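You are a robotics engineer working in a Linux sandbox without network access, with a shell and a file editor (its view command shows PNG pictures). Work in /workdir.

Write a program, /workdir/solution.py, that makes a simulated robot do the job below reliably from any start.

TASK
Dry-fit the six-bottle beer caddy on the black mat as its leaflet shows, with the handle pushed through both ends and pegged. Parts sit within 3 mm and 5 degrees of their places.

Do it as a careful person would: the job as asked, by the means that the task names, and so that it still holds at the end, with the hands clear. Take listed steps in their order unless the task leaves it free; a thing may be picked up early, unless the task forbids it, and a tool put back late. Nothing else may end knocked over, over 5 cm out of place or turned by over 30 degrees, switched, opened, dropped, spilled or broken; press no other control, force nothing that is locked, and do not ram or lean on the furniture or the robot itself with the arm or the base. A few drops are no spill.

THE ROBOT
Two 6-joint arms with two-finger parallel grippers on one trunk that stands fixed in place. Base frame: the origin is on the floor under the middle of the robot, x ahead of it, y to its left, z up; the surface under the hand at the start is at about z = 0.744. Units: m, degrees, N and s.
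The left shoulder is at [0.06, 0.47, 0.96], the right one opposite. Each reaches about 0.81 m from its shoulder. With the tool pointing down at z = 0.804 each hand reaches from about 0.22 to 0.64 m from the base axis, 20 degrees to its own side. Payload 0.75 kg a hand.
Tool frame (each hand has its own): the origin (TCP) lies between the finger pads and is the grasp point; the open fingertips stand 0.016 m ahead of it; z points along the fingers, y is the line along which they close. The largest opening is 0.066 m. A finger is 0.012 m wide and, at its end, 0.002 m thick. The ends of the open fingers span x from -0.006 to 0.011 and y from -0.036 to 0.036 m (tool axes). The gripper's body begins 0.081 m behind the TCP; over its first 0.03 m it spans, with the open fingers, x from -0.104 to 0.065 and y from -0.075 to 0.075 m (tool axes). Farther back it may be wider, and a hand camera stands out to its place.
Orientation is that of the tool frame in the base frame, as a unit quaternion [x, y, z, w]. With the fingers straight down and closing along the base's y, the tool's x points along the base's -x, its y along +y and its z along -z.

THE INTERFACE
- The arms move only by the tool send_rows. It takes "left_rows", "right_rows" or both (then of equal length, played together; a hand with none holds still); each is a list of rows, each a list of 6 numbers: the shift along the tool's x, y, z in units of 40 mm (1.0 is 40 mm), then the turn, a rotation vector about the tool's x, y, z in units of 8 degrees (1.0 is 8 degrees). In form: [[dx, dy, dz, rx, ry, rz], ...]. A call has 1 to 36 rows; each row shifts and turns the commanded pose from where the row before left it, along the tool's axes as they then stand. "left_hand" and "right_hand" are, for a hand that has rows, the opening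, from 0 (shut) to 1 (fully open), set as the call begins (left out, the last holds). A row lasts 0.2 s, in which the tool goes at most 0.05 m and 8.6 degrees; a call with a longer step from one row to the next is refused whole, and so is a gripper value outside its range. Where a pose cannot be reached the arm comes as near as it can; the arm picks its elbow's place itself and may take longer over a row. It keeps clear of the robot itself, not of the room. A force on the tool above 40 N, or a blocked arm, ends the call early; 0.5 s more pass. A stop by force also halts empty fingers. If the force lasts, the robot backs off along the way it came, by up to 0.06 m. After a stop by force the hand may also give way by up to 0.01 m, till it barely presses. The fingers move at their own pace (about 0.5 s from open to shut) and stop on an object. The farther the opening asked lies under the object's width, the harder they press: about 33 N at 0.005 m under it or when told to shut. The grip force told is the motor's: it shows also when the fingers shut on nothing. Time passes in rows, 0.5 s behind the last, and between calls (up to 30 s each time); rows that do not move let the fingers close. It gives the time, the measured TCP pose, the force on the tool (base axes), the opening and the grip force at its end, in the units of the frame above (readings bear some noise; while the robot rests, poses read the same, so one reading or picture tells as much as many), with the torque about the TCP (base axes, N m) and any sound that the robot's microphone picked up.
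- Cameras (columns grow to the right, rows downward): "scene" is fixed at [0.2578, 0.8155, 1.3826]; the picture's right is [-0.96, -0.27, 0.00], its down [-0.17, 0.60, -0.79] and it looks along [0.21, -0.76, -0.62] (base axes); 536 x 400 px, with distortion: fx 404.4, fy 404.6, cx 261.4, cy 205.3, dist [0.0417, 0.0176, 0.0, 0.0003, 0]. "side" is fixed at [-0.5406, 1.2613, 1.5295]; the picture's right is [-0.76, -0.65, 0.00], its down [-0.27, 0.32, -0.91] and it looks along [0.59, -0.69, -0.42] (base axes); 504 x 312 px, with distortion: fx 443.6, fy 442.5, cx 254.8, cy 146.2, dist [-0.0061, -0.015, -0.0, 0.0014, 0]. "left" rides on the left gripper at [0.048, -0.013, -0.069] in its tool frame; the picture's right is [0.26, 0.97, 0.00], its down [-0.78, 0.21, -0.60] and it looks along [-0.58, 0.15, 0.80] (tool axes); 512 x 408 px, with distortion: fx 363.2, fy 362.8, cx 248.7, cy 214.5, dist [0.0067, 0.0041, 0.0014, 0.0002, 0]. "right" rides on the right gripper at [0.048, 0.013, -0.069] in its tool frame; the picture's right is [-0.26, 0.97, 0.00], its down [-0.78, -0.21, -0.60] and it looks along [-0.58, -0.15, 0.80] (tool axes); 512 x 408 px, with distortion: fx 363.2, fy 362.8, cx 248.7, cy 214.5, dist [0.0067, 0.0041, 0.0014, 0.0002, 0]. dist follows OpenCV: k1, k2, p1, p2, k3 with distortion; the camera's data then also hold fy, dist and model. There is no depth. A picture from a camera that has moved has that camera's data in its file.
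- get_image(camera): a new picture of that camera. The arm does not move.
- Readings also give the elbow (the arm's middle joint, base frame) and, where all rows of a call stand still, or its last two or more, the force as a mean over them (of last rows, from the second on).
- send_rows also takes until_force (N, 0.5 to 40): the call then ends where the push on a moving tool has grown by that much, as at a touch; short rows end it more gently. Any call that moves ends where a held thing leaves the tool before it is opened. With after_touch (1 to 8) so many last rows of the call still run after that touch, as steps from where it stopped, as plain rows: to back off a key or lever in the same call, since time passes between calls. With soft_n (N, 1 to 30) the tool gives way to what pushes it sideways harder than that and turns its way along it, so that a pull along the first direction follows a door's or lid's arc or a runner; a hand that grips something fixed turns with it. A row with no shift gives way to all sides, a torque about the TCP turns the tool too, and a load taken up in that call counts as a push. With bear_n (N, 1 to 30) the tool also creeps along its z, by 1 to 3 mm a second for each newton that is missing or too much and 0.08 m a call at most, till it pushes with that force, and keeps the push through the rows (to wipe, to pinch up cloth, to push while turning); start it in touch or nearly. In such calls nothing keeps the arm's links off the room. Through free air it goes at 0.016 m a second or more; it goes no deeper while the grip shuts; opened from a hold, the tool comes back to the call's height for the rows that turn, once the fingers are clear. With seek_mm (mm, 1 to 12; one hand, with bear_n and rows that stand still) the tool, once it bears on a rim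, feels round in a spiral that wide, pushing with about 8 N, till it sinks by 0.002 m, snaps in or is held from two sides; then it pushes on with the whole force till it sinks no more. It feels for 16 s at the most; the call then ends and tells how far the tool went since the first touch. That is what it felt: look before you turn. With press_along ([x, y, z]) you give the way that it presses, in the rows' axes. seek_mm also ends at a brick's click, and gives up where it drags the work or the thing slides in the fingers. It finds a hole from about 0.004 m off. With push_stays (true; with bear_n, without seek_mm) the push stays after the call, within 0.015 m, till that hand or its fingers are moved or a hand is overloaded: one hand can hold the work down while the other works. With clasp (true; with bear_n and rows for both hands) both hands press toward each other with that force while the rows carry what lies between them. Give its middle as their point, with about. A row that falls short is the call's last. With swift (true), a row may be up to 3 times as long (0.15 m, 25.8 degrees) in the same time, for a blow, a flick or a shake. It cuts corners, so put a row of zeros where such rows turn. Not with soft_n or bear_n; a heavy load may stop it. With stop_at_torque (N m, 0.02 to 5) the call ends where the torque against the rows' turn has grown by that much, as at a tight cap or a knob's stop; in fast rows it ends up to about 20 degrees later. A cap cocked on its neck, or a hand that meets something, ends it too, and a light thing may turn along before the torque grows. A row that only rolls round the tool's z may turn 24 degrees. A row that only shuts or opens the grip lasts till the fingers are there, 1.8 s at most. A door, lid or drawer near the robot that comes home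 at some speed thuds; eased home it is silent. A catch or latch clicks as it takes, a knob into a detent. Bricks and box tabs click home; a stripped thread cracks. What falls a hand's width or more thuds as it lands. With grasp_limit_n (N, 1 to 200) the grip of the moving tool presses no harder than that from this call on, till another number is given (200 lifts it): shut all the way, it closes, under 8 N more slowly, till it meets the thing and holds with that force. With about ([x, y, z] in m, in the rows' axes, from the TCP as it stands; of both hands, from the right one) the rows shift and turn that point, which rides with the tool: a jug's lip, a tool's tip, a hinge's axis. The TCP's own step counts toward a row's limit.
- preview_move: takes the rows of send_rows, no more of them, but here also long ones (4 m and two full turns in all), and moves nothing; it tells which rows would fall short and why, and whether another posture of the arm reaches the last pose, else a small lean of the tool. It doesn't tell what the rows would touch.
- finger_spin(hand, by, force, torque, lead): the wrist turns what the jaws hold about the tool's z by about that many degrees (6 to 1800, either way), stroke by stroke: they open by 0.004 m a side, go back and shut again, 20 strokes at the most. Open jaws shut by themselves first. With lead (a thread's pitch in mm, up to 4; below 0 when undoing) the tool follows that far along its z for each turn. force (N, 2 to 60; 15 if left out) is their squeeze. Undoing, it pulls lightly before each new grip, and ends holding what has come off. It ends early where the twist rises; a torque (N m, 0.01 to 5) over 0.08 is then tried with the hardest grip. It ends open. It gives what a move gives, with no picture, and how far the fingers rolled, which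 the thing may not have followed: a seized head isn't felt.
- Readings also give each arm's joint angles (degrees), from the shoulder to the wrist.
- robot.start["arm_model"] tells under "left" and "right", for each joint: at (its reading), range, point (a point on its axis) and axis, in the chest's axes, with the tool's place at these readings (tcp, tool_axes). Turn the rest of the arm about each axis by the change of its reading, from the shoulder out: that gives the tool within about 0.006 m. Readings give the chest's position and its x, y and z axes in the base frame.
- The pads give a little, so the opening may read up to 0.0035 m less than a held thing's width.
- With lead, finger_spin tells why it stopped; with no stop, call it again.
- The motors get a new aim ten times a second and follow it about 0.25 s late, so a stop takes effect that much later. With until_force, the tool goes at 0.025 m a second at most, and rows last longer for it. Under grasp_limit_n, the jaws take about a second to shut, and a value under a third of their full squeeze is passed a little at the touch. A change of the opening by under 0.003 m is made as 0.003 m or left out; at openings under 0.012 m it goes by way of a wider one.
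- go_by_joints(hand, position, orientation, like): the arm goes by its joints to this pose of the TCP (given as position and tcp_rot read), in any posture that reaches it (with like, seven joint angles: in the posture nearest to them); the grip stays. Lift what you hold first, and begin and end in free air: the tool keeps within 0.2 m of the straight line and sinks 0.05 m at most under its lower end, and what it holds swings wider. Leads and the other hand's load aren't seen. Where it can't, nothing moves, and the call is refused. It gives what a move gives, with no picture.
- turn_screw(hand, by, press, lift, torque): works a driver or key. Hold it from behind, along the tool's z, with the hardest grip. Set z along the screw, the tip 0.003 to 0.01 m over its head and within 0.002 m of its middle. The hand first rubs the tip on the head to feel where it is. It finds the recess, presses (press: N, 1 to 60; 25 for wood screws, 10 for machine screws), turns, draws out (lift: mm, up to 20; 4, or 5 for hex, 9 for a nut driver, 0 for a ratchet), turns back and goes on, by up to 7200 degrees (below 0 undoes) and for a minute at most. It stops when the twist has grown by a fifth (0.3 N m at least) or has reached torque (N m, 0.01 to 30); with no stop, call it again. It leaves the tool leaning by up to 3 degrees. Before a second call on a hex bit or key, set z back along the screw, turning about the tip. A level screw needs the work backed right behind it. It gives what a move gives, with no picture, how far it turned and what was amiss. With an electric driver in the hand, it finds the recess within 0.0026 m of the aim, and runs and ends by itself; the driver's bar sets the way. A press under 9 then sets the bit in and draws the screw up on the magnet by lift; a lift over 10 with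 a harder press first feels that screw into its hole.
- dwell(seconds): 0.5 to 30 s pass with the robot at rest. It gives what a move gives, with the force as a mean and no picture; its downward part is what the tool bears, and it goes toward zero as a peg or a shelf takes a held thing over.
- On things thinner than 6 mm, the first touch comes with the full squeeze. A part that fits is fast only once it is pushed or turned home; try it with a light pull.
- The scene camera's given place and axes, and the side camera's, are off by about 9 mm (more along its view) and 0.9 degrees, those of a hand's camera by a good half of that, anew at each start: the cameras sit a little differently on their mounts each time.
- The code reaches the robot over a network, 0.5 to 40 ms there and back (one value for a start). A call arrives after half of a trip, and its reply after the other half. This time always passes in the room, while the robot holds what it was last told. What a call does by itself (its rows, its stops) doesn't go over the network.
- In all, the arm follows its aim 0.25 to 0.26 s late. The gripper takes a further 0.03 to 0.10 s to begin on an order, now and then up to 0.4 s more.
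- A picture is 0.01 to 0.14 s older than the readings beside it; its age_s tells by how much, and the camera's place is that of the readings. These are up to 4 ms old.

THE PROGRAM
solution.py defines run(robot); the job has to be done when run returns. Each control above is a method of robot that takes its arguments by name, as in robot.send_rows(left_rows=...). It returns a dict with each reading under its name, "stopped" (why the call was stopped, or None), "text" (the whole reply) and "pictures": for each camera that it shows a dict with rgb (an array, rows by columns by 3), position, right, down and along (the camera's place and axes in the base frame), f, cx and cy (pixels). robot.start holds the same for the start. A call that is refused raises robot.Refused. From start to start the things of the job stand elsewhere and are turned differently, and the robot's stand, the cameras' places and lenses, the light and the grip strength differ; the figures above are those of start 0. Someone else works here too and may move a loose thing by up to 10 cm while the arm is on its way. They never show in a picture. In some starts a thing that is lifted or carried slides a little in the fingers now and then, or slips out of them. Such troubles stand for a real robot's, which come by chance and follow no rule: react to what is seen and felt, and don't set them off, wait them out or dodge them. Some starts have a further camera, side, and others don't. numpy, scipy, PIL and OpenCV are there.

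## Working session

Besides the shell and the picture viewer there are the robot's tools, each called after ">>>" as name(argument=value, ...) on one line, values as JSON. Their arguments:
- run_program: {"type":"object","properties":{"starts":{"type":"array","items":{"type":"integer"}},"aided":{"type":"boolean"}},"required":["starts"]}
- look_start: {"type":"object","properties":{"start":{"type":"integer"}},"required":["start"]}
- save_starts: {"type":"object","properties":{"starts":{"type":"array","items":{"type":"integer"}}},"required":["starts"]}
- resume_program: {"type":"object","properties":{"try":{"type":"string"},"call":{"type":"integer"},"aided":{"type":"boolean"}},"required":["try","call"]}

Start 0 reads:
clock: 0.0
left_position: [0.3097, 0.1719, 1.0828]
left_tcp_rot: [0.001, 1.0, 0.006, -0.004]
left_contact_force: [0.1, -0.1, 0.0]
left_moment: [-0.05, 0.03, 0.01]
left_gripper_width: 0.0661
left_grip_force: 0.0
left_joint angles: [50.1, 6.5, 0.0, 77.6, -0.1, 96.7, 49.9]
left_elbow: [0.1201, 0.398, 1.2509]
right_position: [0.382, -0.165, 0.9825]
right_tcp_rot: [-0.003, 1.0, -0.004, -0.006]
right_contact_force: [-0.3, -0.1, 0.0]
right_moment: [0.03, 0.02, -0.03]
right_gripper_width: 0.0661
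right_grip_force: 0.0
right_joint angles: [43.4, 18.1, 0.0, 80.4, 0.1, 82.4, 43.0]
right_elbow: [0.1689, -0.367, 1.2272]
chest position: [-0.0001, -0.0001, 0.9597]
chest axes: [[1.0, 0.0, 0.0], [0.0, 1.0, 0.0], [0.0, 0.0, 1.0]]
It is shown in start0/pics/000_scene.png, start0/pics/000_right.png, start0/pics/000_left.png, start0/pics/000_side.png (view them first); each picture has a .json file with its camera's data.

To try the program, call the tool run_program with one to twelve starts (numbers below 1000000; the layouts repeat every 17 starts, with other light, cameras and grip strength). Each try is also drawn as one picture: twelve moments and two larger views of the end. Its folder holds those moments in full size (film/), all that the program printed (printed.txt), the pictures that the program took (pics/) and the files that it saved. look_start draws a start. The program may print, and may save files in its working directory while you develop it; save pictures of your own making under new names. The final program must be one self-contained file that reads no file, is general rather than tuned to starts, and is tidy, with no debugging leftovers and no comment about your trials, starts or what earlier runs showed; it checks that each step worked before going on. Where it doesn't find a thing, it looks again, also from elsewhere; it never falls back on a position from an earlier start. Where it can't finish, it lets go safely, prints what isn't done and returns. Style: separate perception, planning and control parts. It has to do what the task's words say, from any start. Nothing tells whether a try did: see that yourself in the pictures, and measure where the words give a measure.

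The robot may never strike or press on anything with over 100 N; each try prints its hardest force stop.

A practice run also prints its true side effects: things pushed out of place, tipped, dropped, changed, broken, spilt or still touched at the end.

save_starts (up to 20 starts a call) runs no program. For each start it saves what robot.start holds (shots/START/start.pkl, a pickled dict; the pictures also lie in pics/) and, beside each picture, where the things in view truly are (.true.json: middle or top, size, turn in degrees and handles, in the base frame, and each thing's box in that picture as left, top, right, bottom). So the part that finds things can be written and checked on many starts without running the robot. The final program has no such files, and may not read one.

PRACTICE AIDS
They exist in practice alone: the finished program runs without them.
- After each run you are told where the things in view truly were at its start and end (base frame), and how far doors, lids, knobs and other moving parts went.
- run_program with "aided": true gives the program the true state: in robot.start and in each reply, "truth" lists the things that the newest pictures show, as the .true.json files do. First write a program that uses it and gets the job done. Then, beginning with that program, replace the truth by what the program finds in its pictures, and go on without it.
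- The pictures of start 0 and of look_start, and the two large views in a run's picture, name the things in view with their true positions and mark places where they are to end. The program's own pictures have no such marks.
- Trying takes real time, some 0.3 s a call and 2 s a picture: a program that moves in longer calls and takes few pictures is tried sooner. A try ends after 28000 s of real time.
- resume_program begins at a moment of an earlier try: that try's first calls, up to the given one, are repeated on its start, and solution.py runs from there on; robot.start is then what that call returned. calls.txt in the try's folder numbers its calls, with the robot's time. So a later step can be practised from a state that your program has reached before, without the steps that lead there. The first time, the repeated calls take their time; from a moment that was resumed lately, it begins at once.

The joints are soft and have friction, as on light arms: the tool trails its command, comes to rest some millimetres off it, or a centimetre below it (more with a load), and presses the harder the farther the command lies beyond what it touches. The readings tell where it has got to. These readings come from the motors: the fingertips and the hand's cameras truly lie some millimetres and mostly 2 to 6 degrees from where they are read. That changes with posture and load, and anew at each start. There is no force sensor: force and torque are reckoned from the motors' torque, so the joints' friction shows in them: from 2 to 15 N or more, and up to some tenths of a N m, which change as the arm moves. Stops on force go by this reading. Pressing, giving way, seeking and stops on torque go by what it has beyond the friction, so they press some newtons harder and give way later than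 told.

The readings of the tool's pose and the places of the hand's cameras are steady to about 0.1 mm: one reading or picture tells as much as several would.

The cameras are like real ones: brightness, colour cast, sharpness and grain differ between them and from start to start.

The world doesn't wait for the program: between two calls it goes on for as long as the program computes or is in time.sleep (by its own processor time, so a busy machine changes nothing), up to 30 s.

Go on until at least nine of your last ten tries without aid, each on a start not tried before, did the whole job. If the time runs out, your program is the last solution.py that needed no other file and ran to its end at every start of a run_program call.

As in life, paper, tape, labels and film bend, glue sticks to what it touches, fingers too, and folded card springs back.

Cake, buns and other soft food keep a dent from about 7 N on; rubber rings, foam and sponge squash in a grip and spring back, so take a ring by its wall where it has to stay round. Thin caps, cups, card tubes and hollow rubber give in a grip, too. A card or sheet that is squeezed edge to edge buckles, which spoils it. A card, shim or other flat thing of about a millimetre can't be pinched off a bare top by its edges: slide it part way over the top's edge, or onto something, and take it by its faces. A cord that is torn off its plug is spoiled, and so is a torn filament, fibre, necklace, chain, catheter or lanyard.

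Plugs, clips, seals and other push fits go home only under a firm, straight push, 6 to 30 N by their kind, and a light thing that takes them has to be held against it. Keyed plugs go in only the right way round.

```bash
cd /workdir; ls -laR . | head -60; nproc; free -g; python3 -V
```

```text
.:
total 16
drwxr-xr-x  4 agent agent 4096 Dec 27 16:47 .
drwxr-xr-x 22 root  root  4096 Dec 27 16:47 ..
drwxr-xr-x  2 agent agent 4096 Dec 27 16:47 pics
drwxr-xr-x  3 agent agent 4096 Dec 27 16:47 start0

./pics:
total 8
drwxr-xr-x 2 agent agent 4096 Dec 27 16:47 .
drwxr-xr-x 4 agent agent 4096 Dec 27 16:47 ..

./start0:
total 12
drwxr-xr-x 3 agent agent 4096 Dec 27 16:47 .
drwxr-xr-x 4 agent agent 4096 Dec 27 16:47 ..
drwxr-xr-x 2 agent agent 4096 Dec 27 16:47 pics

./start0/pics:
total 1164
drwxr-xr-x 2 agent agent   4096 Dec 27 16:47 .
drwxr-xr-x 3 agent agent   4096 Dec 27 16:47 ..
-rw-r--r-- 1 agent agent    275 Jan  1  1970 000_left.json
-rw-r--r-- 1 agent agent 286348 Jan  1  1970 000_left.png
-rw-r--r-- 1 agent agent    276 Jan  1  1970 000_right.json
-rw-r--r-- 1 agent agent 272589 Jan  1  1970 000_right.png
-rw-r--r-- 1 agent agent    273 Jan  1  1970 000_scene.json
-rw-r--r-- 1 agent agent 336781 Jan  1  1970 000_scene.png
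-rw-r--r-- 1 agent agent    275 Jan  1  1970 000_side.json
-rw-r--r-- 1 agent agent 264098 Jan  1  1970 000_side.png
2
               total        used        free      shared  buff/cache   available
Mem:               3           0           3           0           0           3
Swap:              0           0           0
Python 3.13.15
```

View /workdir/start0/pics/000_scene.png

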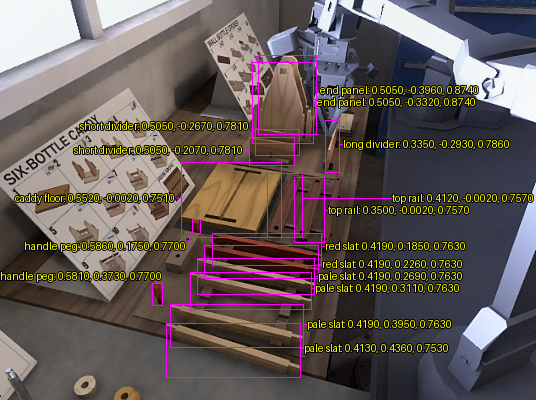

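View /workdir/start0/pics/000_right.png

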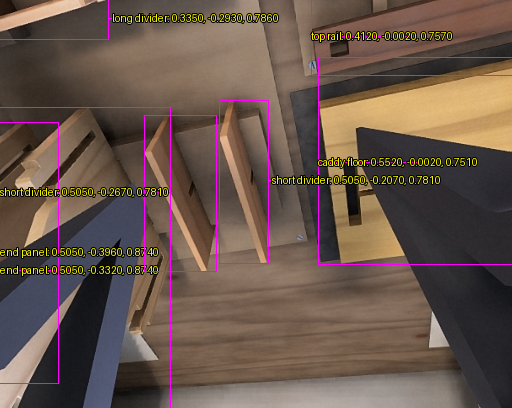

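View /workdir/start0/pics/000_left.png

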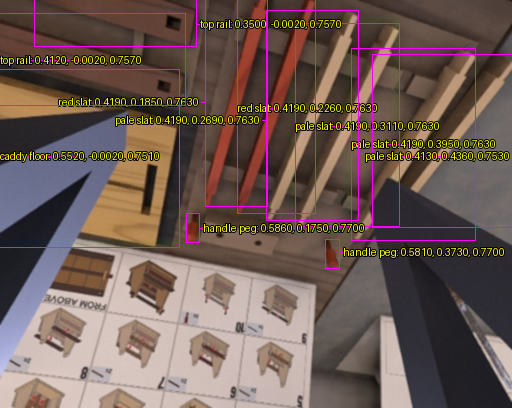

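View /workdir/start0/pics/000_side.png

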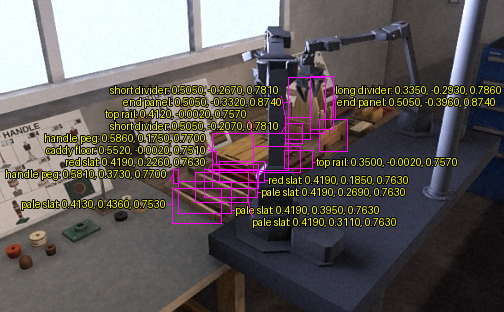

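>>> save_starts(starts=[0,1,2,3,4,5,6,7,8,9,10,11,12,13,14,15,16])

```text
shots/0: start.pkl, pics/000_scene.true.json, pics/000_right.true.json, pics/000_left.true.json, pics/000_side.true.json
shots/1: start.pkl, pics/000_scene.true.json, pics/000_right.true.json, pics/000_left.true.json, pics/000_side.true.json
shots/2: start.pkl, pics/000_scene.true.json, pics/000_right.true.json, pics/000_left.true.json, pics/000_side.true.json
shots/3: start.pkl, pics/000_scene.true.json, pics/000_right.true.json, pics/000_left.true.json, pics/000_side.true.json
shots/4: start.pkl, pics/000_scene.true.json, pics/000_right.true.json, pics/000_left.true.json, pics/000_side.true.json
shots/5: start.pkl, pics/000_scene.true.json, pics/000_right.true.json, pics/000_left.true.json, pics/000_side.true.json
shots/6: start.pkl, pics/000_scene.true.json, pics/000_right.true.json, pics/000_left.true.json, pics/000_side.true.json
shots/7: start.pkl, pics/000_scene.true.json, pics/000_right.true.json, pics/000_left.true.json, pics/000_side.true.json
shots/8: start.pkl, pics/000_scene.true.json, pics/000_right.true.json, pics/000_left.true.json, pics/000_side.true.json
shots/9: start.pkl, pics/000_scene.true.json, pics/000_right.true.json, pics/000_left.true.json, pics/000_side.true.json
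shots/10: start.pkl, pics/000_scene.true.json, pics/000_right.true.json, pics/000_left.true.json, pics/000_side.true.json
shots/11: start.pkl, pics/000_scene.true.json, pics/000_right.true.json, pics/000_left.true.json, pics/000_side.true.json
shots/12: start.pkl, pics/000_scene.true.json, pics/000_right.true.json, pics/000_left.true.json, pics/000_side.true.json
shots/13: start.pkl, pics/000_scene.true.json, pics/000_right.true.json, pics/000_left.true.json, pics/000_side.true.json
shots/14: start.pkl, pics/000_scene.true.json, pics/000_right.true.json, pics/000_left.true.json, pics/000_side.true.json
shots/15: start.pkl, pics/000_scene.true.json, pics/000_right.true.json, pics/000_left.true.json, pics/000_side.true.json
shots/16: start.pkl, pics/000_scene.true.json, pics/000_right.true.json, pics/000_left.true.json, pics/000_side.true.json
```

```bash
cd /workdir; cat start0/pics/*.json; ls -R shots | head -40; pip list 2>/dev/null
```

```text
{"position": [0.2624, 0.1577, 1.1526], "right": [-0.2523, 0.9676, 0.0135], "down": [0.7818, 0.1956, 0.5921], "along": [0.5702, 0.1599, -0.8057], "f": 363.2, "cx": 248.7, "cy": 214.5, "fy": 362.8, "dist": [0.0067, 0.0041, 0.0014, 0.0002, 0], "model": "radial", "age_s": 0.052}{"position": [0.335, -0.1524, 1.0524], "right": [0.2526, 0.9675, -0.0124], "down": [0.7847, -0.1973, 0.5877], "along": [0.5661, -0.1581, -0.809], "f": 363.2, "cx": 248.7, "cy": 214.5, "fy": 362.8, "dist": [0.0067, 0.0041, 0.0014, 0.0002, 0], "model": "radial", "age_s": 0.043}{"position": [0.2578, 0.8155, 1.3826], "right": [-0.9628, -0.2701, 0.0], "down": [-0.1669, 0.5951, -0.7861], "along": [0.2123, -0.7569, -0.6181], "f": 404.4, "cx": 261.4, "cy": 205.3, "fy": 404.6, "dist": [0.0417, 0.0176, 0.0, 0.0003, 0], "model": "radial", "age_s": 0.066}{"position": [-0.5406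, 1.2613, 1.5295], "right": [-0.7631, -0.6463, 0.0], "down": [-0.2703, 0.3191, -0.9084], "along": [0.5871, -0.6931, -0.4182], "f": 443.6, "cx": 254.8, "cy": 146.2, "fy": 442.5, "dist": [-0.0061, -0.015, -0.0, 0.0014, 0], "model": "radial", "age_s": 0.11}shots:
0
1
10
11
12
13
14
15
16
2
3
4
5
6
7
8
9

shots/0:
pics
start.pkl

shots/0/pics:
000_left.json
000_left.png
000_left.true.json
000_right.json
000_right.png
000_right.true.json
000_scene.json
000_scene.png
000_scene.true.json
000_side.json
000_side.png
000_side.true.json

shots/1:
pics
start.pkl
```

```bash
cd /workdir; cat shots/0/pics/000_scene.true.json; echo; python3 -c "
import pickle
d=pickle.load(open('shots/0/start.pkl','rb'))
for k,v in d.items():
    if k!='pictures': print(k,':',v)
print({k:{a:(b if a!='rgb' else b.shape) for a,b in v.items()} for k,v in d['pictures'].items()})
"; python3 -m pip list 2>/dev/null; ls /usr/local/lib/python3*/site-packages; which gcc g++ cc clang
```

```text
{"time_s": 0.0, "things": [{"name": "caddy floor", "centre": [0.552, -0.002, 0.751], "size": [0.264, 0.19, 0.018], "yaw": -90.0, "tilt": 0, "foot_top_z": [0.742, 0.76], "box": [181, 162, 281, 237]}, {"name": "end panel", "centre": [0.505, -0.332, 0.874], "size": [0.19, 0.012, 0.256], "yaw": 0.0, "tilt": 0, "foot_top_z": [0.746, 1.002], "box": [252, 62, 313, 143]}, {"name": "pale slat", "centre": [0.419, 0.395, 0.763], "size": [0.248, 0.012, 0.026], "yaw": 0.0, "tilt": 0, "foot_top_z": [0.75, 0.776], "box": [170, 304, 303, 347]}, {"name": "red slat", "centre": [0.419, 0.226, 0.763], "size": [0.248, 0.012, 0.026], "yaw": 0.0, "tilt": 0, "foot_top_z": [0.75, 0.776], "box": [204, 245, 318, 278]}, {"name": "pale slat", "centre": [0.419, 0.311, 0.763], "size": [0.248, 0.012, 0.026], "yaw": 0.0, "tilt": 0, "foot_top_z": [0.75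, 0.776], "box": [190, 272, 311, 309]}, {"name": "top rail", "centre": [0.35, -0.002, 0.757], "size": [0.26, 0.032, 0.011], "yaw": -90.0, "tilt": 0, "foot_top_z": [0.752, 0.763], "box": [294, 177, 324, 242]}, {"name": "short divider", "centre": [0.505, -0.207, 0.781], "size": [0.135, 0.006, 0.07], "yaw": 0.0, "tilt": 0, "foot_top_z": [0.746, 0.816], "box": [249, 137, 294, 165]}, {"name": "handle peg", "centre": [0.581, 0.373, 0.77], "size": [0.015, 0.015, 0.052], "yaw": -92.0, "tilt": 0, "foot_top_z": [0.744, 0.796], "box": [152, 283, 162, 305]}, {"name": "end panel", "centre": [0.505, -0.396, 0.874], "size": [0.19, 0.012, 0.256], "yaw": 0.0, "tilt": 0, "foot_top_z": [0.746, 1.002], "box": [258, 55, 316, 134]}, {"name": "pale slat", "centre": [0.413, 0.436, 0.753], "size": [0.248, 0.012, 0.026], "yaw": -4.0, "tilt": 0, "foot_top_z": [0.74, 0.766], "box": [166, 323, 300, 377]}, {"name": "red slat", "centre": [0.419, 0.185, 0.763], "size": [0.248, 0.012, 0.026], "yaw": 0.0, "tilt": 0, "foot_top_z": [0.75, 0.776], "box": [212, 233, 321, 265]}, {"name": "pale slat", "centre": [0.419, 0.269, 0.763], "size": [0.248, 0.012, 0.026], "yaw": 0.0, "tilt": 0, "foot_top_z": [0.75, 0.776], "box": [197, 258, 314, 294]}, {"name": "top rail", "centre": [0.412, -0.002, 0.757], "size": [0.26, 0.032, 0.011], "yaw": -90.0, "tilt": 0, "foot_top_z": [0.752, 0.763], "box": [267, 173, 302, 237]}, {"name": "short divider", "centre": [0.505, -0.267, 0.781], "size": [0.135, 0.006, 0.07], "yaw": 0.0, "tilt": 0, "foot_top_z": [0.746, 0.816], "box": [255, 129, 299, 155]}, {"name": "handle peg", "centre": [0.586, 0.175, 0.77], "size": [0.015, 0.015, 0.052], "yaw": 101.0, "tilt": 0, "foot_top_z": [0.744, 0.796], "box": [192, 219, 200, 233]}, {"name": "long divider", "centre": [0.335, -0.293, 0.786], "size":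 [0.21, 0.006, 0.076], "yaw": -90.0, "tilt": 0, "foot_top_z": [0.748, 0.824], "box": [325, 120, 339, 172]}]}
stopped : None
text : clock: 0.0
left_position: [0.3097, 0.1719, 1.0828]
left_tcp_rot: [0.001, 1.0, 0.006, -0.004]
left_contact_force: [0.1, -0.1, 0.0]
left_moment: [-0.05, 0.03, 0.01]
left_gripper_width: 0.0661
left_grip_force: 0.0
left_joint angles: [50.1, 6.5, 0.0, 77.6, -0.1, 96.7, 49.9]
left_elbow: [0.1201, 0.398, 1.2509]
right_position: [0.382, -0.165, 0.9825]
right_tcp_rot: [-0.003, 1.0, -0.004, -0.006]
right_contact_force: [-0.3, -0.1, 0.0]
right_moment: [0.03, 0.02, -0.03]
right_gripper_width: 0.0661
right_grip_force: 0.0
right_joint angles: [43.4, 18.1, 0.0, 80.4, 0.1, 82.4, 43.0]
right_elbow: [0.1689, -0.367, 1.2272]
chest position: [-0.0001, -0.0001, 0.9597]
chest axes: [[1.0, 0.0, 0.0], [0.0, 1.0, 0.0], [0.0, 0.0, 1.0]]
clock : 0.0
left_position : [0.3097, 0.1719, 1.0828]
left_tcp_rot : [0.001, 1.0, 0.006, -0.004]
left_contact_force : [0.1, -0.1, 0.0]
left_moment : [-0.05, 0.03, 0.01]
left_gripper_width : 0.0661
left_grip_force : 0.0
left_joint angles : [50.1, 6.5, 0.0, 77.6, -0.1, 96.7, 49.9]
left_elbow : [0.1201, 0.398, 1.2509]
right_position : [0.382, -0.165, 0.9825]
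right_tcp_rot : [-0.003, 1.0, -0.004, -0.006]
right_contact_force : [-0.3, -0.1, 0.0]
right_moment : [0.03, 0.02, -0.03]
right_gripper_width : 0.0661
right_grip_force : 0.0
right_joint angles : [43.4, 18.1, 0.0, 80.4, 0.1, 82.4, 43.0]
right_elbow : [0.1689, -0.367, 1.2272]
chest position : [-0.0001, -0.0001, 0.9597]
chest axes : [[1.0, 0.0, 0.0], [0.0, 1.0, 0.0], [0.0, 0.0, 1.0]]
arm_model : {'left': {'at': [50.12, 6.52, 0.0, 77.56, -0.05, 96.74, 49.92], 'range': [[-175.0, 175.0], [-104.0, 70.0], [0.0, 0.0], [2.0, 178.0], [-175.0, 175.0], [-105.0, 126.0], [-175.0, 175.0]], 'point': [[0.06, 0.47, -0.048], [0.06, 0.47, 0.0], [0.06, 0.47, 0.0], [0.1198, 0.3985, 0.2913], [0.2473, 0.2458, 0.312], [0.3111, 0.1695, 0.3223], [0.3102, 0.1707, 0.2175]], 'axis': [[0.0, 0.0, -1.0], [0.7674, 0.6412, 0.0], [0.0, 0.0, 0.0], [0.7674, 0.6412, 0.0], [-0.6378, 0.7633, -0.1033], [0.7673, 0.6413, 0.0009], [0.0084, -0.0114, 0.9999]], 'slides': [False, False, False, False, False, False, False], 'tcp': [0.3095, 0.1718, 0.1226], 'tool_axes': [[-1.0, 0.0025, 0.0076], [0.0026, 0.9999, 0.0114], [-0.0076, 0.0114, -0.9999]]}, 'right': {'at': [43.39, 18.13, 0.0, 80.38, 0.15, 82.43, 43.04], 'range': [[-175.0, 175.0], [-104.0, 70.0], [0.0, 0.0], [2.0, 178.0], [-175.0, 175.0], [-105.0, 126.0], [-175.0, 175.0]], 'point': [[0.06, -0.47, -0.0481], [0.06, -0.47, 0.0], [0.06, -0.47, 0.0], [0.169, -0.367, 0.2666], [0.3127, -0.2311, 0.237], [0.3846, -0.1632, 0.2222], [0.3832, -0.1642, 0.1175]], 'axis': [[0.0, 0.0, 1.0], [-0.6869, 0.7267, 0.0], [0.0, 0.0, 0.0], [-0.6869, 0.7267, 0.0], [0.7188, 0.6793, -0.1479], [-0.6866, 0.727, 0.0026], [-0.0137, -0.0094, -0.9999]], 'slides': [False, False, False, False, False, False, False], 'tcp': [0.3819, -0.1651, 0.0225], 'tool_axes': [[-0.9999, -0.0048, 0.013], [-0.005, 0.9999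, -0.0093], [-0.0129, -0.0094, -0.9999]]}}
which: no gcc in (/usr/local/sbin:/usr/local/bin:/usr/sbin:/usr/bin:/sbin:/bin)
which: no g++ in (/usr/local/sbin:/usr/local/bin:/usr/sbin:/usr/bin:/sbin:/bin)
which: no cc in (/usr/local/sbin:/usr/local/bin:/usr/sbin:/usr/bin:/sbin:/bin)
which: no clang in (/usr/local/sbin:/usr/local/bin:/usr/sbin:/usr/bin:/sbin:/bin)
```

```bash
cd /workdir; python3 -c "
import numpy, scipy, cv2, PIL, sys
print(numpy.__version__, scipy.__version__, cv2.__version__, PIL.__version__, sys.path)
import pkgutil
print([m.name for m in pkgutil.iter_modules() if 'site' in str(m.module_finder)])
"
python3 - <<'E'
import json,glob
for s in range(17):
    th={}
    for c in ['scene','left','right','side']:
        try: d=json.load(open(f'shots/{s}/pics/000_{c}.true.json'))
        except: continue
        for t in d['things']:
            th[(t['name'],tuple(t['centre']))]=t
    print('START',s)
    for k,t in sorted(th.items()):
        print('  ',t['name'],t['centre'],t['size'],t['yaw'],t['tilt'],t['foot_top_z'],{a:b for a,b in t.items() if a not in('name','centre','size','yaw','tilt','foot_top_z','box')} or '')
E
```

```text
['OpenGL', 'PIL', 'absl', 'etils', 'fsspec', 'glfw', 'importlib_resources', 'mujoco', 'numpy', 'scipy', 'typing_extensions', 'zipp']
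START 0
   caddy floor [0.552, -0.002, 0.751] [0.264, 0.19, 0.018] -90.0 0 [0.742, 0.76] 
   end panel [0.505, -0.396, 0.874] [0.19, 0.012, 0.256] 0.0 0 [0.746, 1.002] 
   end panel [0.505, -0.332, 0.874] [0.19, 0.012, 0.256] 0.0 0 [0.746, 1.002] 
   handle peg [0.581, 0.373, 0.77] [0.015, 0.015, 0.052] -92.0 0 [0.744, 0.796] 
   handle peg [0.586, 0.175, 0.77] [0.015, 0.015, 0.052] 101.0 0 [0.744, 0.796] 
   long divider [0.335, -0.293, 0.786] [0.21, 0.006, 0.076] -90.0 0 [0.748, 0.824] 
   pale slat [0.413, 0.436, 0.753] [0.248, 0.012, 0.026] -4.0 0 [0.74, 0.766] 
   pale slat [0.419, 0.269, 0.763] [0.248, 0.012, 0.026] 0.0 0 [0.75, 0.776] 
   pale slat [0.419, 0.311, 0.763] [0.248, 0.012, 0.026] 0.0 0 [0.75, 0.776] 
   pale slat [0.419, 0.395, 0.763] [0.248, 0.012, 0.026] 0.0 0 [0.75, 0.776] 
   red slat [0.419, 0.185, 0.763] [0.248, 0.012, 0.026] 0.0 0 [0.75, 0.776] 
   red slat [0.419, 0.226, 0.763] [0.248, 0.012, 0.026] 0.0 0 [0.75, 0.776] 
   short divider [0.505, -0.267, 0.781] [0.135, 0.006, 0.07] 0.0 0 [0.746, 0.816] 
   short divider [0.505, -0.207, 0.781] [0.135, 0.006, 0.07] 0.0 0 [0.746, 0.816] 
   top rail [0.35, -0.002, 0.757] [0.26, 0.032, 0.011] -90.0 0 [0.752, 0.763] 
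   top rail [0.412, -0.002, 0.757] [0.26, 0.032, 0.011] -90.0 0 [0.752, 0.763] 
START 1
   caddy floor [0.552, -0.002, 0.751] [0.264, 0.19, 0.018] -90.0 0 [0.742, 0.76] 
   end panel [0.505, -0.396, 0.874] [0.19, 0.012, 0.256] 0.0 0 [0.746, 1.002] 
   end panel [0.505, -0.332, 0.874] [0.19, 0.012, 0.256] 0.0 0 [0.746, 1.002] 
   handle peg [0.552, 0.271, 0.77] [0.015, 0.015, 0.052] 124.0 0 [0.744, 0.796] 
   handle peg [0.576, 0.362, 0.77] [0.015, 0.015, 0.052] -61.0 0 [0.744, 0.796] 
   long divider [0.335, -0.293, 0.786] [0.21, 0.006, 0.076] -90.0 0 [0.748, 0.824] 
   pale slat [0.419, 0.311, 0.763] [0.248, 0.012, 0.026] 0.0 0 [0.75, 0.776] 
   pale slat [0.419, 0.353, 0.763] [0.248, 0.012, 0.026] 0.0 0 [0.75, 0.776] 
   pale slat [0.419, 0.395, 0.763] [0.248, 0.012, 0.026] 0.0 0 [0.75, 0.776] 
   pale slat [0.647, 0.291, 0.753] [0.248, 0.012, 0.026] -90.0 0 [0.74, 0.766] 
   red slat [0.419, 0.185, 0.763] [0.248, 0.012, 0.026] 0.0 0 [0.75, 0.776] 
   red slat [0.419, 0.226, 0.763] [0.248, 0.012, 0.026] 0.0 0 [0.75, 0.776] 
   short divider [0.505, -0.267, 0.781] [0.135, 0.006, 0.07] 0.0 0 [0.746, 0.816] 
   short divider [0.505, -0.207, 0.781] [0.135, 0.006, 0.07] 0.0 0 [0.746, 0.816] 
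   top rail [0.354, -0.009, 0.757] [0.26, 0.032, 0.011] -90.0 0 [0.752, 0.763] 
   top rail [0.412, -0.002, 0.757] [0.26, 0.032, 0.011] -90.0 0 [0.752, 0.763] 
START 2
   caddy floor [0.552, -0.002, 0.751] [0.264, 0.19, 0.018] -90.0 0 [0.742, 0.76] 
   end panel [0.505, -0.395, 0.874] [0.19, 0.012, 0.256] 0.0 0 [0.746, 1.002] 
   end panel [0.505, -0.332, 0.874] [0.19, 0.012, 0.256] 0.0 0 [0.746, 1.002] 
   handle peg [0.466, 0.426, 0.766] [0.015, 0.015, 0.052] 120.0 0 [0.74, 0.792] 
   handle peg [0.676, 0.163, 0.766] [0.015, 0.015, 0.052] -28.0 0 [0.74, 0.792] 
   long divider [0.335, -0.292, 0.786] [0.21, 0.006, 0.076] -90.0 0 [0.748, 0.824] 
   pale slat [0.419, 0.269, 0.763] [0.248, 0.012, 0.026] 0.0 0 [0.75, 0.776] 
   pale slat [0.419, 0.311, 0.763] [0.248, 0.012, 0.026] 0.0 0 [0.75, 0.776] 
   pale slat [0.419, 0.353, 0.763] [0.248, 0.012, 0.026] 0.0 0 [0.75, 0.776] 
   pale slat [0.419, 0.395, 0.763] [0.248, 0.012, 0.026] 0.0 0 [0.75, 0.776] 
   red slat [0.419, 0.185, 0.763] [0.248, 0.012, 0.026] 0.0 0 [0.75, 0.776] 
   red slat [0.419, 0.227, 0.763] [0.248, 0.012, 0.026] 0.0 0 [0.75, 0.776] 
   short divider [0.505, -0.267, 0.781] [0.135, 0.006, 0.07] 0.0 0 [0.746, 0.816] 
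   short divider [0.505, -0.207, 0.781] [0.135, 0.006, 0.07] 0.0 0 [0.746, 0.816] 
   top rail [0.35, -0.002, 0.757] [0.26, 0.032, 0.011] -90.0 0 [0.752, 0.763] 
   top rail [0.413, -0.002, 0.757] [0.26, 0.032, 0.011] -88.0 0 [0.752, 0.763] 
START 3
   caddy floor [0.545, 0.001, 0.751] [0.264, 0.19, 0.018] -89.0 0 [0.742, 0.76] 
   end panel [0.505, -0.396, 0.874] [0.19, 0.012, 0.256] 0.0 0 [0.746, 1.002] 
   end panel [0.505, -0.332, 0.874] [0.19, 0.012, 0.256] 0.0 0 [0.746, 1.002] 
   handle peg [0.657, 0.293, 0.766] [0.015, 0.015, 0.052] -161.0 0 [0.74, 0.792] 
   handle peg [0.658, 0.246, 0.766] [0.015, 0.015, 0.052] 27.0 0 [0.74, 0.792] 
   long divider [0.335, -0.293, 0.786] [0.21, 0.006, 0.076] -90.0 0 [0.748, 0.824] 
   pale slat [0.419, 0.269, 0.763] [0.248, 0.012, 0.026] 0.0 0 [0.75, 0.776] 
   pale slat [0.419, 0.311, 0.763] [0.248, 0.012, 0.026] 0.0 0 [0.75, 0.776] 
   pale slat [0.419, 0.353, 0.763] [0.248, 0.012, 0.026] 0.0 0 [0.75, 0.776] 
   pale slat [0.419, 0.395, 0.763] [0.248, 0.012, 0.026] 0.0 0 [0.75, 0.776] 
   red slat [0.419, 0.185, 0.763] [0.248, 0.012, 0.026] 0.0 0 [0.75, 0.776] 
   red slat [0.421, 0.227, 0.763] [0.248, 0.012, 0.026] 0.0 0 [0.75, 0.776] 
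   short divider [0.505, -0.267, 0.781] [0.135, 0.006, 0.07] 0.0 0 [0.746, 0.816] 
   short divider [0.505, -0.207, 0.781] [0.135, 0.006, 0.07] 0.0 0 [0.746, 0.816] 
   top rail [0.35, -0.002, 0.757] [0.26, 0.032, 0.011] -90.0 0 [0.752, 0.763] 
   top rail [0.412, -0.002, 0.757] [0.26, 0.032, 0.011] -90.0 0 [0.752, 0.763] 
START 4
   caddy floor [0.552, -0.002, 0.751] [0.264, 0.19, 0.018] -90.0 0 [0.742, 0.76] 
   end panel [0.505, -0.395, 0.874] [0.19, 0.012, 0.256] 0.0 0 [0.746, 1.002] 
   end panel [0.505, -0.332, 0.874] [0.19, 0.012, 0.256] 0.0 0 [0.746, 1.002] 
   handle peg [0.567, 0.271, 0.772] [0.015, 0.015, 0.052] -176.0 3 [0.745, 0.798] 
   handle peg [0.59, 0.177, 0.77] [0.015, 0.015, 0.052] 119.0 0 [0.744, 0.796] 
   long divider [0.335, -0.292, 0.786] [0.21, 0.006, 0.076] -90.0 0 [0.748, 0.824] 
   pale slat [0.419, 0.269, 0.763] [0.248, 0.012, 0.026] 0.0 0 [0.75, 0.776] 
   pale slat [0.419, 0.311, 0.763] [0.248, 0.012, 0.026] 0.0 0 [0.75, 0.776] 
   pale slat [0.419, 0.353, 0.763] [0.248, 0.012, 0.026] 0.0 0 [0.75, 0.776] 
   pale slat [0.419, 0.395, 0.763] [0.248, 0.012, 0.026] 0.0 0 [0.75, 0.776] 
   red slat [0.419, 0.185, 0.763] [0.248, 0.012, 0.026] 0.0 0 [0.75, 0.776] 
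   red slat [0.419, 0.227, 0.763] [0.248, 0.012, 0.026] 0.0 0 [0.75, 0.776] 
   short divider [0.505, -0.267, 0.781] [0.135, 0.006, 0.07] 0.0 0 [0.746, 0.816] 
   short divider [0.505, -0.207, 0.781] [0.135, 0.006, 0.07] 0.0 0 [0.746, 0.816] 
   top rail [0.35, -0.002, 0.757] [0.26, 0.032, 0.011] -90.0 0 [0.752, 0.763] 
   top rail [0.412, -0.002, 0.757] [0.26, 0.032, 0.011] -90.0 0 [0.752, 0.763] 
START 5
   caddy floor [0.551, 0.001, 0.751] [0.264, 0.19, 0.018] -87.0 0 [0.742, 0.76] 
   end panel [0.505, -0.395, 0.874] [0.19, 0.012, 0.256] 0.0 0 [0.746, 1.002] 
   end panel [0.505, -0.332, 0.874] [0.19, 0.012, 0.256] 0.0 0 [0.746, 1.002] 
   handle peg [0.545, 0.386, 0.77] [0.015, 0.015, 0.052] -36.0 0 [0.744, 0.796] 
   handle peg [0.569, 0.306, 0.77] [0.015, 0.015, 0.052] -54.0 0 [0.744, 0.796] 
   long divider [0.335, -0.292, 0.786] [0.21, 0.006, 0.076] -90.0 0 [0.748, 0.824] 
   pale slat [0.419, 0.269, 0.763] [0.248, 0.012, 0.026] 0.0 0 [0.75, 0.776] 
   pale slat [0.419, 0.311, 0.763] [0.248, 0.012, 0.026] 0.0 0 [0.75, 0.776] 
   pale slat [0.419, 0.353, 0.763] [0.248, 0.012, 0.026] 0.0 0 [0.75, 0.776] 
   pale slat [0.643, 0.366, 0.753] [0.248, 0.012, 0.026] -91.0 0 [0.74, 0.766] 
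   red slat [0.419, 0.185, 0.763] [0.248, 0.012, 0.026] 0.0 0 [0.75, 0.776] 
   red slat [0.419, 0.227, 0.763] [0.248, 0.012, 0.026] 0.0 0 [0.75, 0.776] 
   short divider [0.505, -0.267, 0.781] [0.135, 0.006, 0.07] 0.0 0 [0.746, 0.816] 
   short divider [0.505, -0.207, 0.781] [0.135, 0.006, 0.07] 0.0 0 [0.746, 0.816] 
   top rail [0.35, -0.002, 0.757] [0.26, 0.032, 0.011] -90.0 0 [0.752, 0.763] 
   top rail [0.412, -0.002, 0.757] [0.26, 0.032, 0.011] -90.0 0 [0.752, 0.763] 
START 6
   caddy floor [0.552, -0.002, 0.751] [0.264, 0.19, 0.018] -90.0 0 [0.742, 0.76] 
   end panel [0.505, -0.396, 0.874] [0.19, 0.012, 0.256] 0.0 0 [0.746, 1.002] 
   end panel [0.505, -0.332, 0.874] [0.19, 0.012, 0.256] 0.0 0 [0.746, 1.002] 
   handle peg [0.567, 0.216, 0.772] [0.015, 0.015, 0.052] -151.0 2 [0.746, 0.798] 
   handle peg [0.627, 0.246, 0.766] [0.015, 0.015, 0.052] 103.0 0 [0.74, 0.792] 
   long divider [0.335, -0.293, 0.786] [0.21, 0.006, 0.076] -90.0 0 [0.748, 0.824] 
   pale slat [0.4, 0.437, 0.753] [0.248, 0.012, 0.026] 172.0 0 [0.74, 0.766] 
   pale slat [0.419, 0.269, 0.763] [0.248, 0.012, 0.026] 0.0 0 [0.75, 0.776] 
   pale slat [0.419, 0.353, 0.763] [0.248, 0.012, 0.026] 0.0 0 [0.75, 0.776] 
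   pale slat [0.419, 0.395, 0.763] [0.248, 0.012, 0.026] 0.0 0 [0.75, 0.776] 
   red slat [0.419, 0.185, 0.763] [0.248, 0.012, 0.026] 0.0 0 [0.75, 0.776] 
   red slat [0.419, 0.226, 0.763] [0.248, 0.012, 0.026] 0.0 0 [0.75, 0.776] 
   short divider [0.505, -0.267, 0.781] [0.135, 0.006, 0.07] 0.0 0 [0.746, 0.816] 
   short divider [0.505, -0.207, 0.781] [0.135, 0.006, 0.07] 0.0 0 [0.746, 0.816] 
   top rail [0.35, -0.002, 0.757] [0.26, 0.032, 0.011] -90.0 0 [0.752, 0.763] 
   top rail [0.412, -0.002, 0.757] [0.26, 0.032, 0.011] -90.0 0 [0.752, 0.763] 
START 7
   caddy floor [0.552, -0.002, 0.751] [0.264, 0.19, 0.018] -90.0 0 [0.742, 0.76] 
   end panel [0.505, -0.396, 0.874] [0.19, 0.012, 0.256] 0.0 0 [0.746, 1.002] 
   end panel [0.505, -0.332, 0.874] [0.19, 0.012, 0.256] 0.0 0 [0.746, 1.002] 
   handle peg [0.588, 0.36, 0.77] [0.015, 0.015, 0.052] -61.0 0 [0.744, 0.796] 
   handle peg [0.635, 0.262, 0.766] [0.015, 0.015, 0.052] -172.0 0 [0.74, 0.792] 
   long divider [0.335, -0.293, 0.786] [0.21, 0.006, 0.076] -90.0 0 [0.748, 0.824] 
   pale slat [0.419, 0.269, 0.763] [0.248, 0.012, 0.026] 0.0 0 [0.75, 0.776] 
   pale slat [0.419, 0.311, 0.763] [0.248, 0.012, 0.026] 0.0 0 [0.75, 0.776] 
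   pale slat [0.419, 0.353, 0.763] [0.248, 0.012, 0.026] 0.0 0 [0.75, 0.776] 
   pale slat [0.419, 0.395, 0.763] [0.248, 0.012, 0.026] 0.0 0 [0.75, 0.776] 
   red slat [0.419, 0.185, 0.763] [0.248, 0.012, 0.026] 0.0 0 [0.75, 0.776] 
   red slat [0.419, 0.226, 0.763] [0.248, 0.012, 0.026] 0.0 0 [0.75, 0.776] 
   short divider [0.505, -0.267, 0.781] [0.135, 0.006, 0.07] 0.0 0 [0.746, 0.816] 
   short divider [0.505, -0.207, 0.781] [0.135, 0.006, 0.07] 0.0 0 [0.746, 0.816] 
   top rail [0.35, -0.002, 0.757] [0.26, 0.032, 0.011] -90.0 0 [0.752, 0.763] 
   top rail [0.412, -0.002, 0.757] [0.26, 0.032, 0.011] -90.0 0 [0.752, 0.763] 
START 8
   caddy floor [0.552, -0.002, 0.751] [0.264, 0.19, 0.018] -90.0 0 [0.742, 0.76] 
   end panel [0.505, -0.396, 0.874] [0.19, 0.012, 0.256] 0.0 0 [0.746, 1.002] 
   end panel [0.505, -0.332, 0.874] [0.19, 0.012, 0.256] 0.0 0 [0.746, 1.002] 
   handle peg [0.465, 0.165, 0.765] [0.015, 0.015, 0.052] -91.0 28 [0.738, 0.791] 
   handle peg [0.594, 0.372, 0.77] [0.015, 0.015, 0.052] 114.0 0 [0.744, 0.796] 
   long divider [0.335, -0.293, 0.786] [0.21, 0.006, 0.076] -90.0 0 [0.748, 0.824] 
   pale slat [0.419, 0.269, 0.763] [0.248, 0.012, 0.026] 0.0 0 [0.75, 0.776] 
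   pale slat [0.419, 0.311, 0.763] [0.248, 0.012, 0.026] 0.0 0 [0.75, 0.776] 
   pale slat [0.419, 0.353, 0.763] [0.248, 0.012, 0.026] 0.0 0 [0.75, 0.776] 
   pale slat [0.419, 0.395, 0.763] [0.248, 0.012, 0.026] 0.0 0 [0.75, 0.776] 
   red slat [0.419, 0.185, 0.763] [0.248, 0.012, 0.026] 0.0 0 [0.75, 0.776] 
   red slat [0.419, 0.226, 0.763] [0.248, 0.012, 0.026] 0.0 0 [0.75, 0.776] 
   short divider [0.505, -0.267, 0.781] [0.135, 0.006, 0.07] 0.0 0 [0.746, 0.816] 
   short divider [0.505, -0.207, 0.781] [0.135, 0.006, 0.07] 0.0 0 [0.746, 0.816] 
   top rail [0.35, -0.002, 0.757] [0.26, 0.032, 0.011] -90.0 0 [0.752, 0.763] 
   top rail [0.41, -0.004, 0.757] [0.26, 0.032, 0.011] -91.0 0 [0.752, 0.763] 
START 9
   caddy floor [0.552, -0.002, 0.751] [0.264, 0.19, 0.018] -90.0 0 [0.742, 0.76] 
   end panel [0.505, -0.396, 0.874] [0.19, 0.012, 0.256] 0.0 0 [0.746, 1.002] 
   end panel [0.505, -0.332, 0.874] [0.19, 0.012, 0.256] 0.0 0 [0.746, 1.002] 
   handle peg [0.265, 0.201, 0.766] [0.015, 0.015, 0.052] -52.0 0 [0.74, 0.792] 
   handle peg [0.584, 0.298, 0.772] [0.015, 0.015, 0.052] 129.0 3 [0.745, 0.798] 
   long divider [0.335, -0.293, 0.786] [0.21, 0.006, 0.076] -90.0 0 [0.748, 0.824] 
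   pale slat [0.419, 0.269, 0.763] [0.248, 0.012, 0.026] 0.0 0 [0.75, 0.776] 
   pale slat [0.419, 0.311, 0.763] [0.248, 0.012, 0.026] 0.0 0 [0.75, 0.776] 
   pale slat [0.419, 0.353, 0.763] [0.248, 0.012, 0.026] 0.0 0 [0.75, 0.776] 
   pale slat [0.419, 0.395, 0.763] [0.248, 0.012, 0.026] 0.0 0 [0.75, 0.776] 
   red slat [0.419, 0.226, 0.763] [0.248, 0.012, 0.026] 0.0 0 [0.75, 0.776] 
   red slat [0.481, 0.159, 0.754] [0.248, 0.012, 0.026] 180.0 24 [0.739, 0.768] 
   short divider [0.505, -0.267, 0.781] [0.135, 0.006, 0.07] 0.0 0 [0.746, 0.816] 
   short divider [0.505, -0.207, 0.781] [0.135, 0.006, 0.07] 0.0 0 [0.746, 0.816] 
   top rail [0.35, -0.002, 0.757] [0.26, 0.032, 0.011] -90.0 0 [0.752, 0.763] 
   top rail [0.412, -0.002, 0.757] [0.26, 0.032, 0.011] -90.0 0 [0.752, 0.763] 
START 10
   caddy floor [0.552, -0.002, 0.751] [0.264, 0.19, 0.018] -90.0 0 [0.742, 0.76] 
   end panel [0.505, -0.396, 0.874] [0.19, 0.012, 0.256] 0.0 0 [0.746, 1.002] 
   end panel [0.505, -0.332, 0.874] [0.19, 0.012, 0.256] 0.0 0 [0.746, 1.002] 
   handle peg [0.522, 0.423, 0.766] [0.015, 0.015, 0.052] 19.0 0 [0.74, 0.792] 
   handle peg [0.639, 0.206, 0.766] [0.015, 0.015, 0.052] -126.0 0 [0.74, 0.792] 
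   long divider [0.335, -0.293, 0.786] [0.21, 0.006, 0.076] -90.0 0 [0.748, 0.824] 
   pale slat [0.419, 0.269, 0.763] [0.248, 0.012, 0.026] 0.0 0 [0.75, 0.776] 
   pale slat [0.419, 0.311, 0.763] [0.248, 0.012, 0.026] 0.0 0 [0.75, 0.776] 
   pale slat [0.419, 0.353, 0.763] [0.248, 0.012, 0.026] 0.0 0 [0.75, 0.776] 
   pale slat [0.419, 0.395, 0.763] [0.248, 0.012, 0.026] 0.0 0 [0.75, 0.776] 
   red slat [0.419, 0.185, 0.763] [0.248, 0.012, 0.026] 0.0 0 [0.75, 0.776] 
   red slat [0.419, 0.226, 0.763] [0.248, 0.012, 0.026] 0.0 0 [0.75, 0.776] 
   short divider [0.505, -0.267, 0.781] [0.135, 0.006, 0.07] 0.0 0 [0.746, 0.816] 
   short divider [0.505, -0.207, 0.781] [0.135, 0.006, 0.07] 0.0 0 [0.746, 0.816] 
   top rail [0.347, -0.002, 0.757] [0.26, 0.032, 0.011] -90.0 0 [0.752, 0.763] 
   top rail [0.406, 0.002, 0.757] [0.26, 0.032, 0.011] -85.0 0 [0.752, 0.763] 
START 11
   caddy floor [0.552, -0.102, 0.751] [0.264, 0.19, 0.018] -90.0 0 [0.742, 0.76] 
   end panel [0.505, -0.495, 0.874] [0.19, 0.012, 0.256] 0.0 0 [0.746, 1.002] 
   end panel [0.505, -0.432, 0.874] [0.19, 0.012, 0.256] 0.0 0 [0.746, 1.002] 
   handle peg [0.477, 0.065, 0.765] [0.015, 0.015, 0.052] -130.0 28 [0.737, 0.793] 
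   handle peg [0.6, 0.2, 0.77] [0.015, 0.015, 0.052] -99.0 0 [0.744, 0.796] 
   long divider [0.335, -0.392, 0.786] [0.21, 0.006, 0.076] -90.0 0 [0.748, 0.824] 
   pale slat [0.419, 0.169, 0.763] [0.248, 0.012, 0.026] 0.0 0 [0.75, 0.776] 
   pale slat [0.419, 0.211, 0.763] [0.248, 0.012, 0.026] 0.0 0 [0.75, 0.776] 
   pale slat [0.419, 0.253, 0.763] [0.248, 0.012, 0.026] 0.0 0 [0.75, 0.776] 
   pale slat [0.419, 0.295, 0.763] [0.248, 0.012, 0.026] 0.0 0 [0.75, 0.776] 
   red slat [0.419, 0.085, 0.763] [0.248, 0.012, 0.026] 0.0 0 [0.75, 0.776] 
   red slat [0.419, 0.127, 0.763] [0.248, 0.012, 0.026] 0.0 0 [0.75, 0.776] 
   short divider [0.505, -0.367, 0.781] [0.135, 0.006, 0.07] 0.0 0 [0.746, 0.816] 
   short divider [0.505, -0.307, 0.781] [0.135, 0.006, 0.07] 0.0 0 [0.746, 0.816] 
   top rail [0.35, -0.102, 0.757] [0.26, 0.032, 0.011] -90.0 0 [0.752, 0.763] 
   top rail [0.409, -0.102, 0.757] [0.26, 0.032, 0.011] -93.0 0 [0.752, 0.763] 
START 12
   caddy floor [0.546, -0.005, 0.751] [0.264, 0.19, 0.018] -93.0 0 [0.742, 0.76] 
   end panel [0.505, -0.396, 0.874] [0.19, 0.012, 0.256] 0.0 0 [0.746, 1.002] 
   end panel [0.505, -0.332, 0.874] [0.19, 0.012, 0.256] 0.0 0 [0.746, 1.002] 
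   handle peg [0.544, 0.305, 0.77] [0.015, 0.015, 0.052] 56.0 0 [0.744, 0.796] 
   handle peg [0.661, 0.193, 0.766] [0.015, 0.015, 0.052] 89.0 0 [0.74, 0.792] 
   long divider [0.335, -0.293, 0.786] [0.21, 0.006, 0.076] -90.0 0 [0.748, 0.824] 
   pale slat [0.381, 0.438, 0.753] [0.248, 0.012, 0.026] 171.0 0 [0.74, 0.766] 
   pale slat [0.419, 0.269, 0.763] [0.248, 0.012, 0.026] 0.0 0 [0.75, 0.776] 
   pale slat [0.419, 0.353, 0.763] [0.248, 0.012, 0.026] 0.0 0 [0.75, 0.776] 
   pale slat [0.419, 0.395, 0.763] [0.248, 0.012, 0.026] 0.0 0 [0.75, 0.776] 
   red slat [0.419, 0.185, 0.763] [0.248, 0.012, 0.026] 0.0 0 [0.75, 0.776] 
   red slat [0.419, 0.226, 0.763] [0.248, 0.012, 0.026] 0.0 0 [0.75, 0.776] 
   short divider [0.505, -0.267, 0.781] [0.135, 0.006, 0.07] 0.0 0 [0.746, 0.816] 
   short divider [0.505, -0.207, 0.781] [0.135, 0.006, 0.07] 0.0 0 [0.746, 0.816] 
   top rail [0.35, -0.002, 0.757] [0.26, 0.032, 0.011] -90.0 0 [0.752, 0.763] 
   top rail [0.403, 0.003, 0.757] [0.26, 0.032, 0.011] -90.0 0 [0.752, 0.763] 
START 13
   caddy floor [0.547, -0.004, 0.751] [0.264, 0.19, 0.018] -94.0 0 [0.742, 0.76] 
   end panel [0.505, -0.396, 0.874] [0.19, 0.012, 0.256] 0.0 0 [0.746, 1.002] 
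   end panel [0.505, -0.332, 0.874] [0.19, 0.012, 0.256] 0.0 0 [0.746, 1.002] 
   handle peg [0.58, 0.33, 0.77] [0.015, 0.015, 0.052] -52.0 0 [0.744, 0.796] 
   handle peg [0.59, 0.212, 0.772] [0.015, 0.015, 0.052] -90.0 0 [0.746, 0.798] 
   long divider [0.335, -0.293, 0.786] [0.21, 0.006, 0.076] -90.0 0 [0.748, 0.824] 
   pale slat [0.419, 0.269, 0.763] [0.248, 0.012, 0.026] 0.0 0 [0.75, 0.776] 
   pale slat [0.419, 0.311, 0.763] [0.248, 0.012, 0.026] 0.0 0 [0.75, 0.776] 
   pale slat [0.419, 0.353, 0.763] [0.248, 0.012, 0.026] 0.0 0 [0.75, 0.776] 
   pale slat [0.539, 0.438, 0.748] [0.248, 0.012, 0.026] -17.0 93 [0.74, 0.757] 
   red slat [0.417, 0.227, 0.763] [0.248, 0.012, 0.026] 0.0 0 [0.75, 0.776] 
   red slat [0.419, 0.185, 0.763] [0.248, 0.012, 0.026] 0.0 0 [0.75, 0.776] 
   short divider [0.505, -0.267, 0.781] [0.135, 0.006, 0.07] 0.0 0 [0.746, 0.816] 
   short divider [0.505, -0.207, 0.781] [0.135, 0.006, 0.07] 0.0 0 [0.746, 0.816] 
   top rail [0.35, -0.002, 0.757] [0.26, 0.032, 0.011] -90.0 0 [0.752, 0.763] 
   top rail [0.402, 0.003, 0.757] [0.26, 0.032, 0.011] -88.0 0 [0.752, 0.763] 
START 14
   caddy floor [0.552, 0.098, 0.751] [0.264, 0.19, 0.018] -90.0 0 [0.742, 0.76] 
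   end panel [0.505, -0.296, 0.874] [0.19, 0.012, 0.256] 0.0 0 [0.746, 1.002] 
   end panel [0.505, -0.232, 0.874] [0.19, 0.012, 0.256] 0.0 0 [0.746, 1.002] 
   handle peg [0.331, 0.527, 0.766] [0.015, 0.015, 0.052] 52.0 0 [0.74, 0.792] 
   handle peg [0.408, 0.254, 0.766] [0.015, 0.015, 0.052] -37.0 0 [0.74, 0.792] 
   long divider [0.335, -0.193, 0.786] [0.21, 0.006, 0.076] -90.0 0 [0.748, 0.824] 
   pale slat [0.419, 0.369, 0.763] [0.248, 0.012, 0.026] 0.0 0 [0.75, 0.776] 
   pale slat [0.419, 0.411, 0.763] [0.248, 0.012, 0.026] 0.0 0 [0.75, 0.776] 
   pale slat [0.419, 0.452, 0.763] [0.248, 0.012, 0.026] 0.0 0 [0.75, 0.776] 
   pale slat [0.48, 0.547, 0.748] [0.248, 0.012, 0.026] -155.0 92 [0.74, 0.757] 
   red slat [0.419, 0.285, 0.763] [0.248, 0.012, 0.026] 0.0 0 [0.75, 0.776] 
   red slat [0.419, 0.326, 0.763] [0.248, 0.012, 0.026] 0.0 0 [0.75, 0.776] 
   short divider [0.505, -0.167, 0.781] [0.135, 0.006, 0.07] 0.0 0 [0.746, 0.816] 
   short divider [0.505, -0.107, 0.781] [0.135, 0.006, 0.07] 0.0 0 [0.746, 0.816] 
   top rail [0.35, 0.098, 0.757] [0.26, 0.032, 0.011] -90.0 0 [0.752, 0.763] 
   top rail [0.412, 0.098, 0.757] [0.26, 0.032, 0.011] -90.0 0 [0.752, 0.763] 
START 15
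   caddy floor [0.552, -0.002, 0.751] [0.264, 0.19, 0.018] -90.0 0 [0.742, 0.76] 
   end panel [0.505, -0.396, 0.874] [0.19, 0.012, 0.256] 0.0 0 [0.746, 1.002] 
   end panel [0.505, -0.332, 0.874] [0.19, 0.012, 0.256] 0.0 0 [0.746, 1.002] 
   handle peg [0.34, 0.15, 0.766] [0.015, 0.015, 0.052] -91.0 0 [0.74, 0.792] 
   handle peg [0.665, 0.269, 0.766] [0.015, 0.015, 0.052] 9.0 0 [0.74, 0.792] 
   long divider [0.335, -0.293, 0.786] [0.21, 0.006, 0.076] -90.0 0 [0.748, 0.824] 
   pale slat [0.419, 0.269, 0.763] [0.248, 0.012, 0.026] 0.0 0 [0.75, 0.776] 
   pale slat [0.419, 0.311, 0.763] [0.248, 0.012, 0.026] 0.0 0 [0.75, 0.776] 
   pale slat [0.419, 0.353, 0.763] [0.248, 0.012, 0.026] 0.0 0 [0.75, 0.776] 
   pale slat [0.475, 0.446, 0.748] [0.248, 0.012, 0.026] 17.0 93 [0.74, 0.757] 
   red slat [0.419, 0.185, 0.763] [0.248, 0.012, 0.026] 0.0 0 [0.75, 0.776] 
   red slat [0.419, 0.226, 0.763] [0.248, 0.012, 0.026] 0.0 0 [0.75, 0.776] 
   short divider [0.505, -0.267, 0.781] [0.135, 0.006, 0.07] 0.0 0 [0.746, 0.816] 
   short divider [0.505, -0.207, 0.781] [0.135, 0.006, 0.07] 0.0 0 [0.746, 0.816] 
   top rail [0.35, -0.002, 0.757] [0.26, 0.032, 0.011] -90.0 0 [0.752, 0.763] 
   top rail [0.412, -0.002, 0.757] [0.26, 0.032, 0.011] -90.0 0 [0.752, 0.763] 
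START 16
   caddy floor [0.552, -0.002, 0.751] [0.264, 0.19, 0.018] -90.0 0 [0.742, 0.76] 
   end panel [0.505, -0.396, 0.874] [0.19, 0.012, 0.256] 0.0 0 [0.746, 1.002] 
   end panel [0.505, -0.332, 0.874] [0.19, 0.012, 0.256] 0.0 0 [0.746, 1.002] 
   handle peg [0.571, 0.341, 0.77] [0.015, 0.015, 0.052] 0.0 0 [0.744, 0.796] 
   handle peg [0.653, 0.21, 0.766] [0.015, 0.015, 0.052] 96.0 0 [0.74, 0.792] 
   long divider [0.335, -0.293, 0.786] [0.21, 0.006, 0.076] -90.0 0 [0.748, 0.824] 
   pale slat [0.419, 0.269, 0.763] [0.248, 0.012, 0.026] 0.0 0 [0.75, 0.776] 
   pale slat [0.419, 0.311, 0.763] [0.248, 0.012, 0.026] 0.0 0 [0.75, 0.776] 
   pale slat [0.419, 0.353, 0.763] [0.248, 0.012, 0.026] 0.0 0 [0.75, 0.776] 
   pale slat [0.419, 0.395, 0.763] [0.248, 0.012, 0.026] 0.0 0 [0.75, 0.776] 
   red slat [0.419, 0.185, 0.763] [0.248, 0.012, 0.026] 0.0 0 [0.75, 0.776] 
   red slat [0.419, 0.226, 0.763] [0.248, 0.012, 0.026] 0.0 0 [0.75, 0.776] 
   short divider [0.505, -0.267, 0.781] [0.135, 0.006, 0.07] 0.0 0 [0.746, 0.816] 
   short divider [0.505, -0.207, 0.781] [0.135, 0.006, 0.07] 0.0 0 [0.746, 0.816] 
   top rail [0.35, -0.002, 0.757] [0.26, 0.032, 0.011] -90.0 0 [0.752, 0.763] 
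   top rail [0.412, -0.002, 0.757] [0.26, 0.032, 0.011] -90.0 0 [0.752, 0.763] 
```

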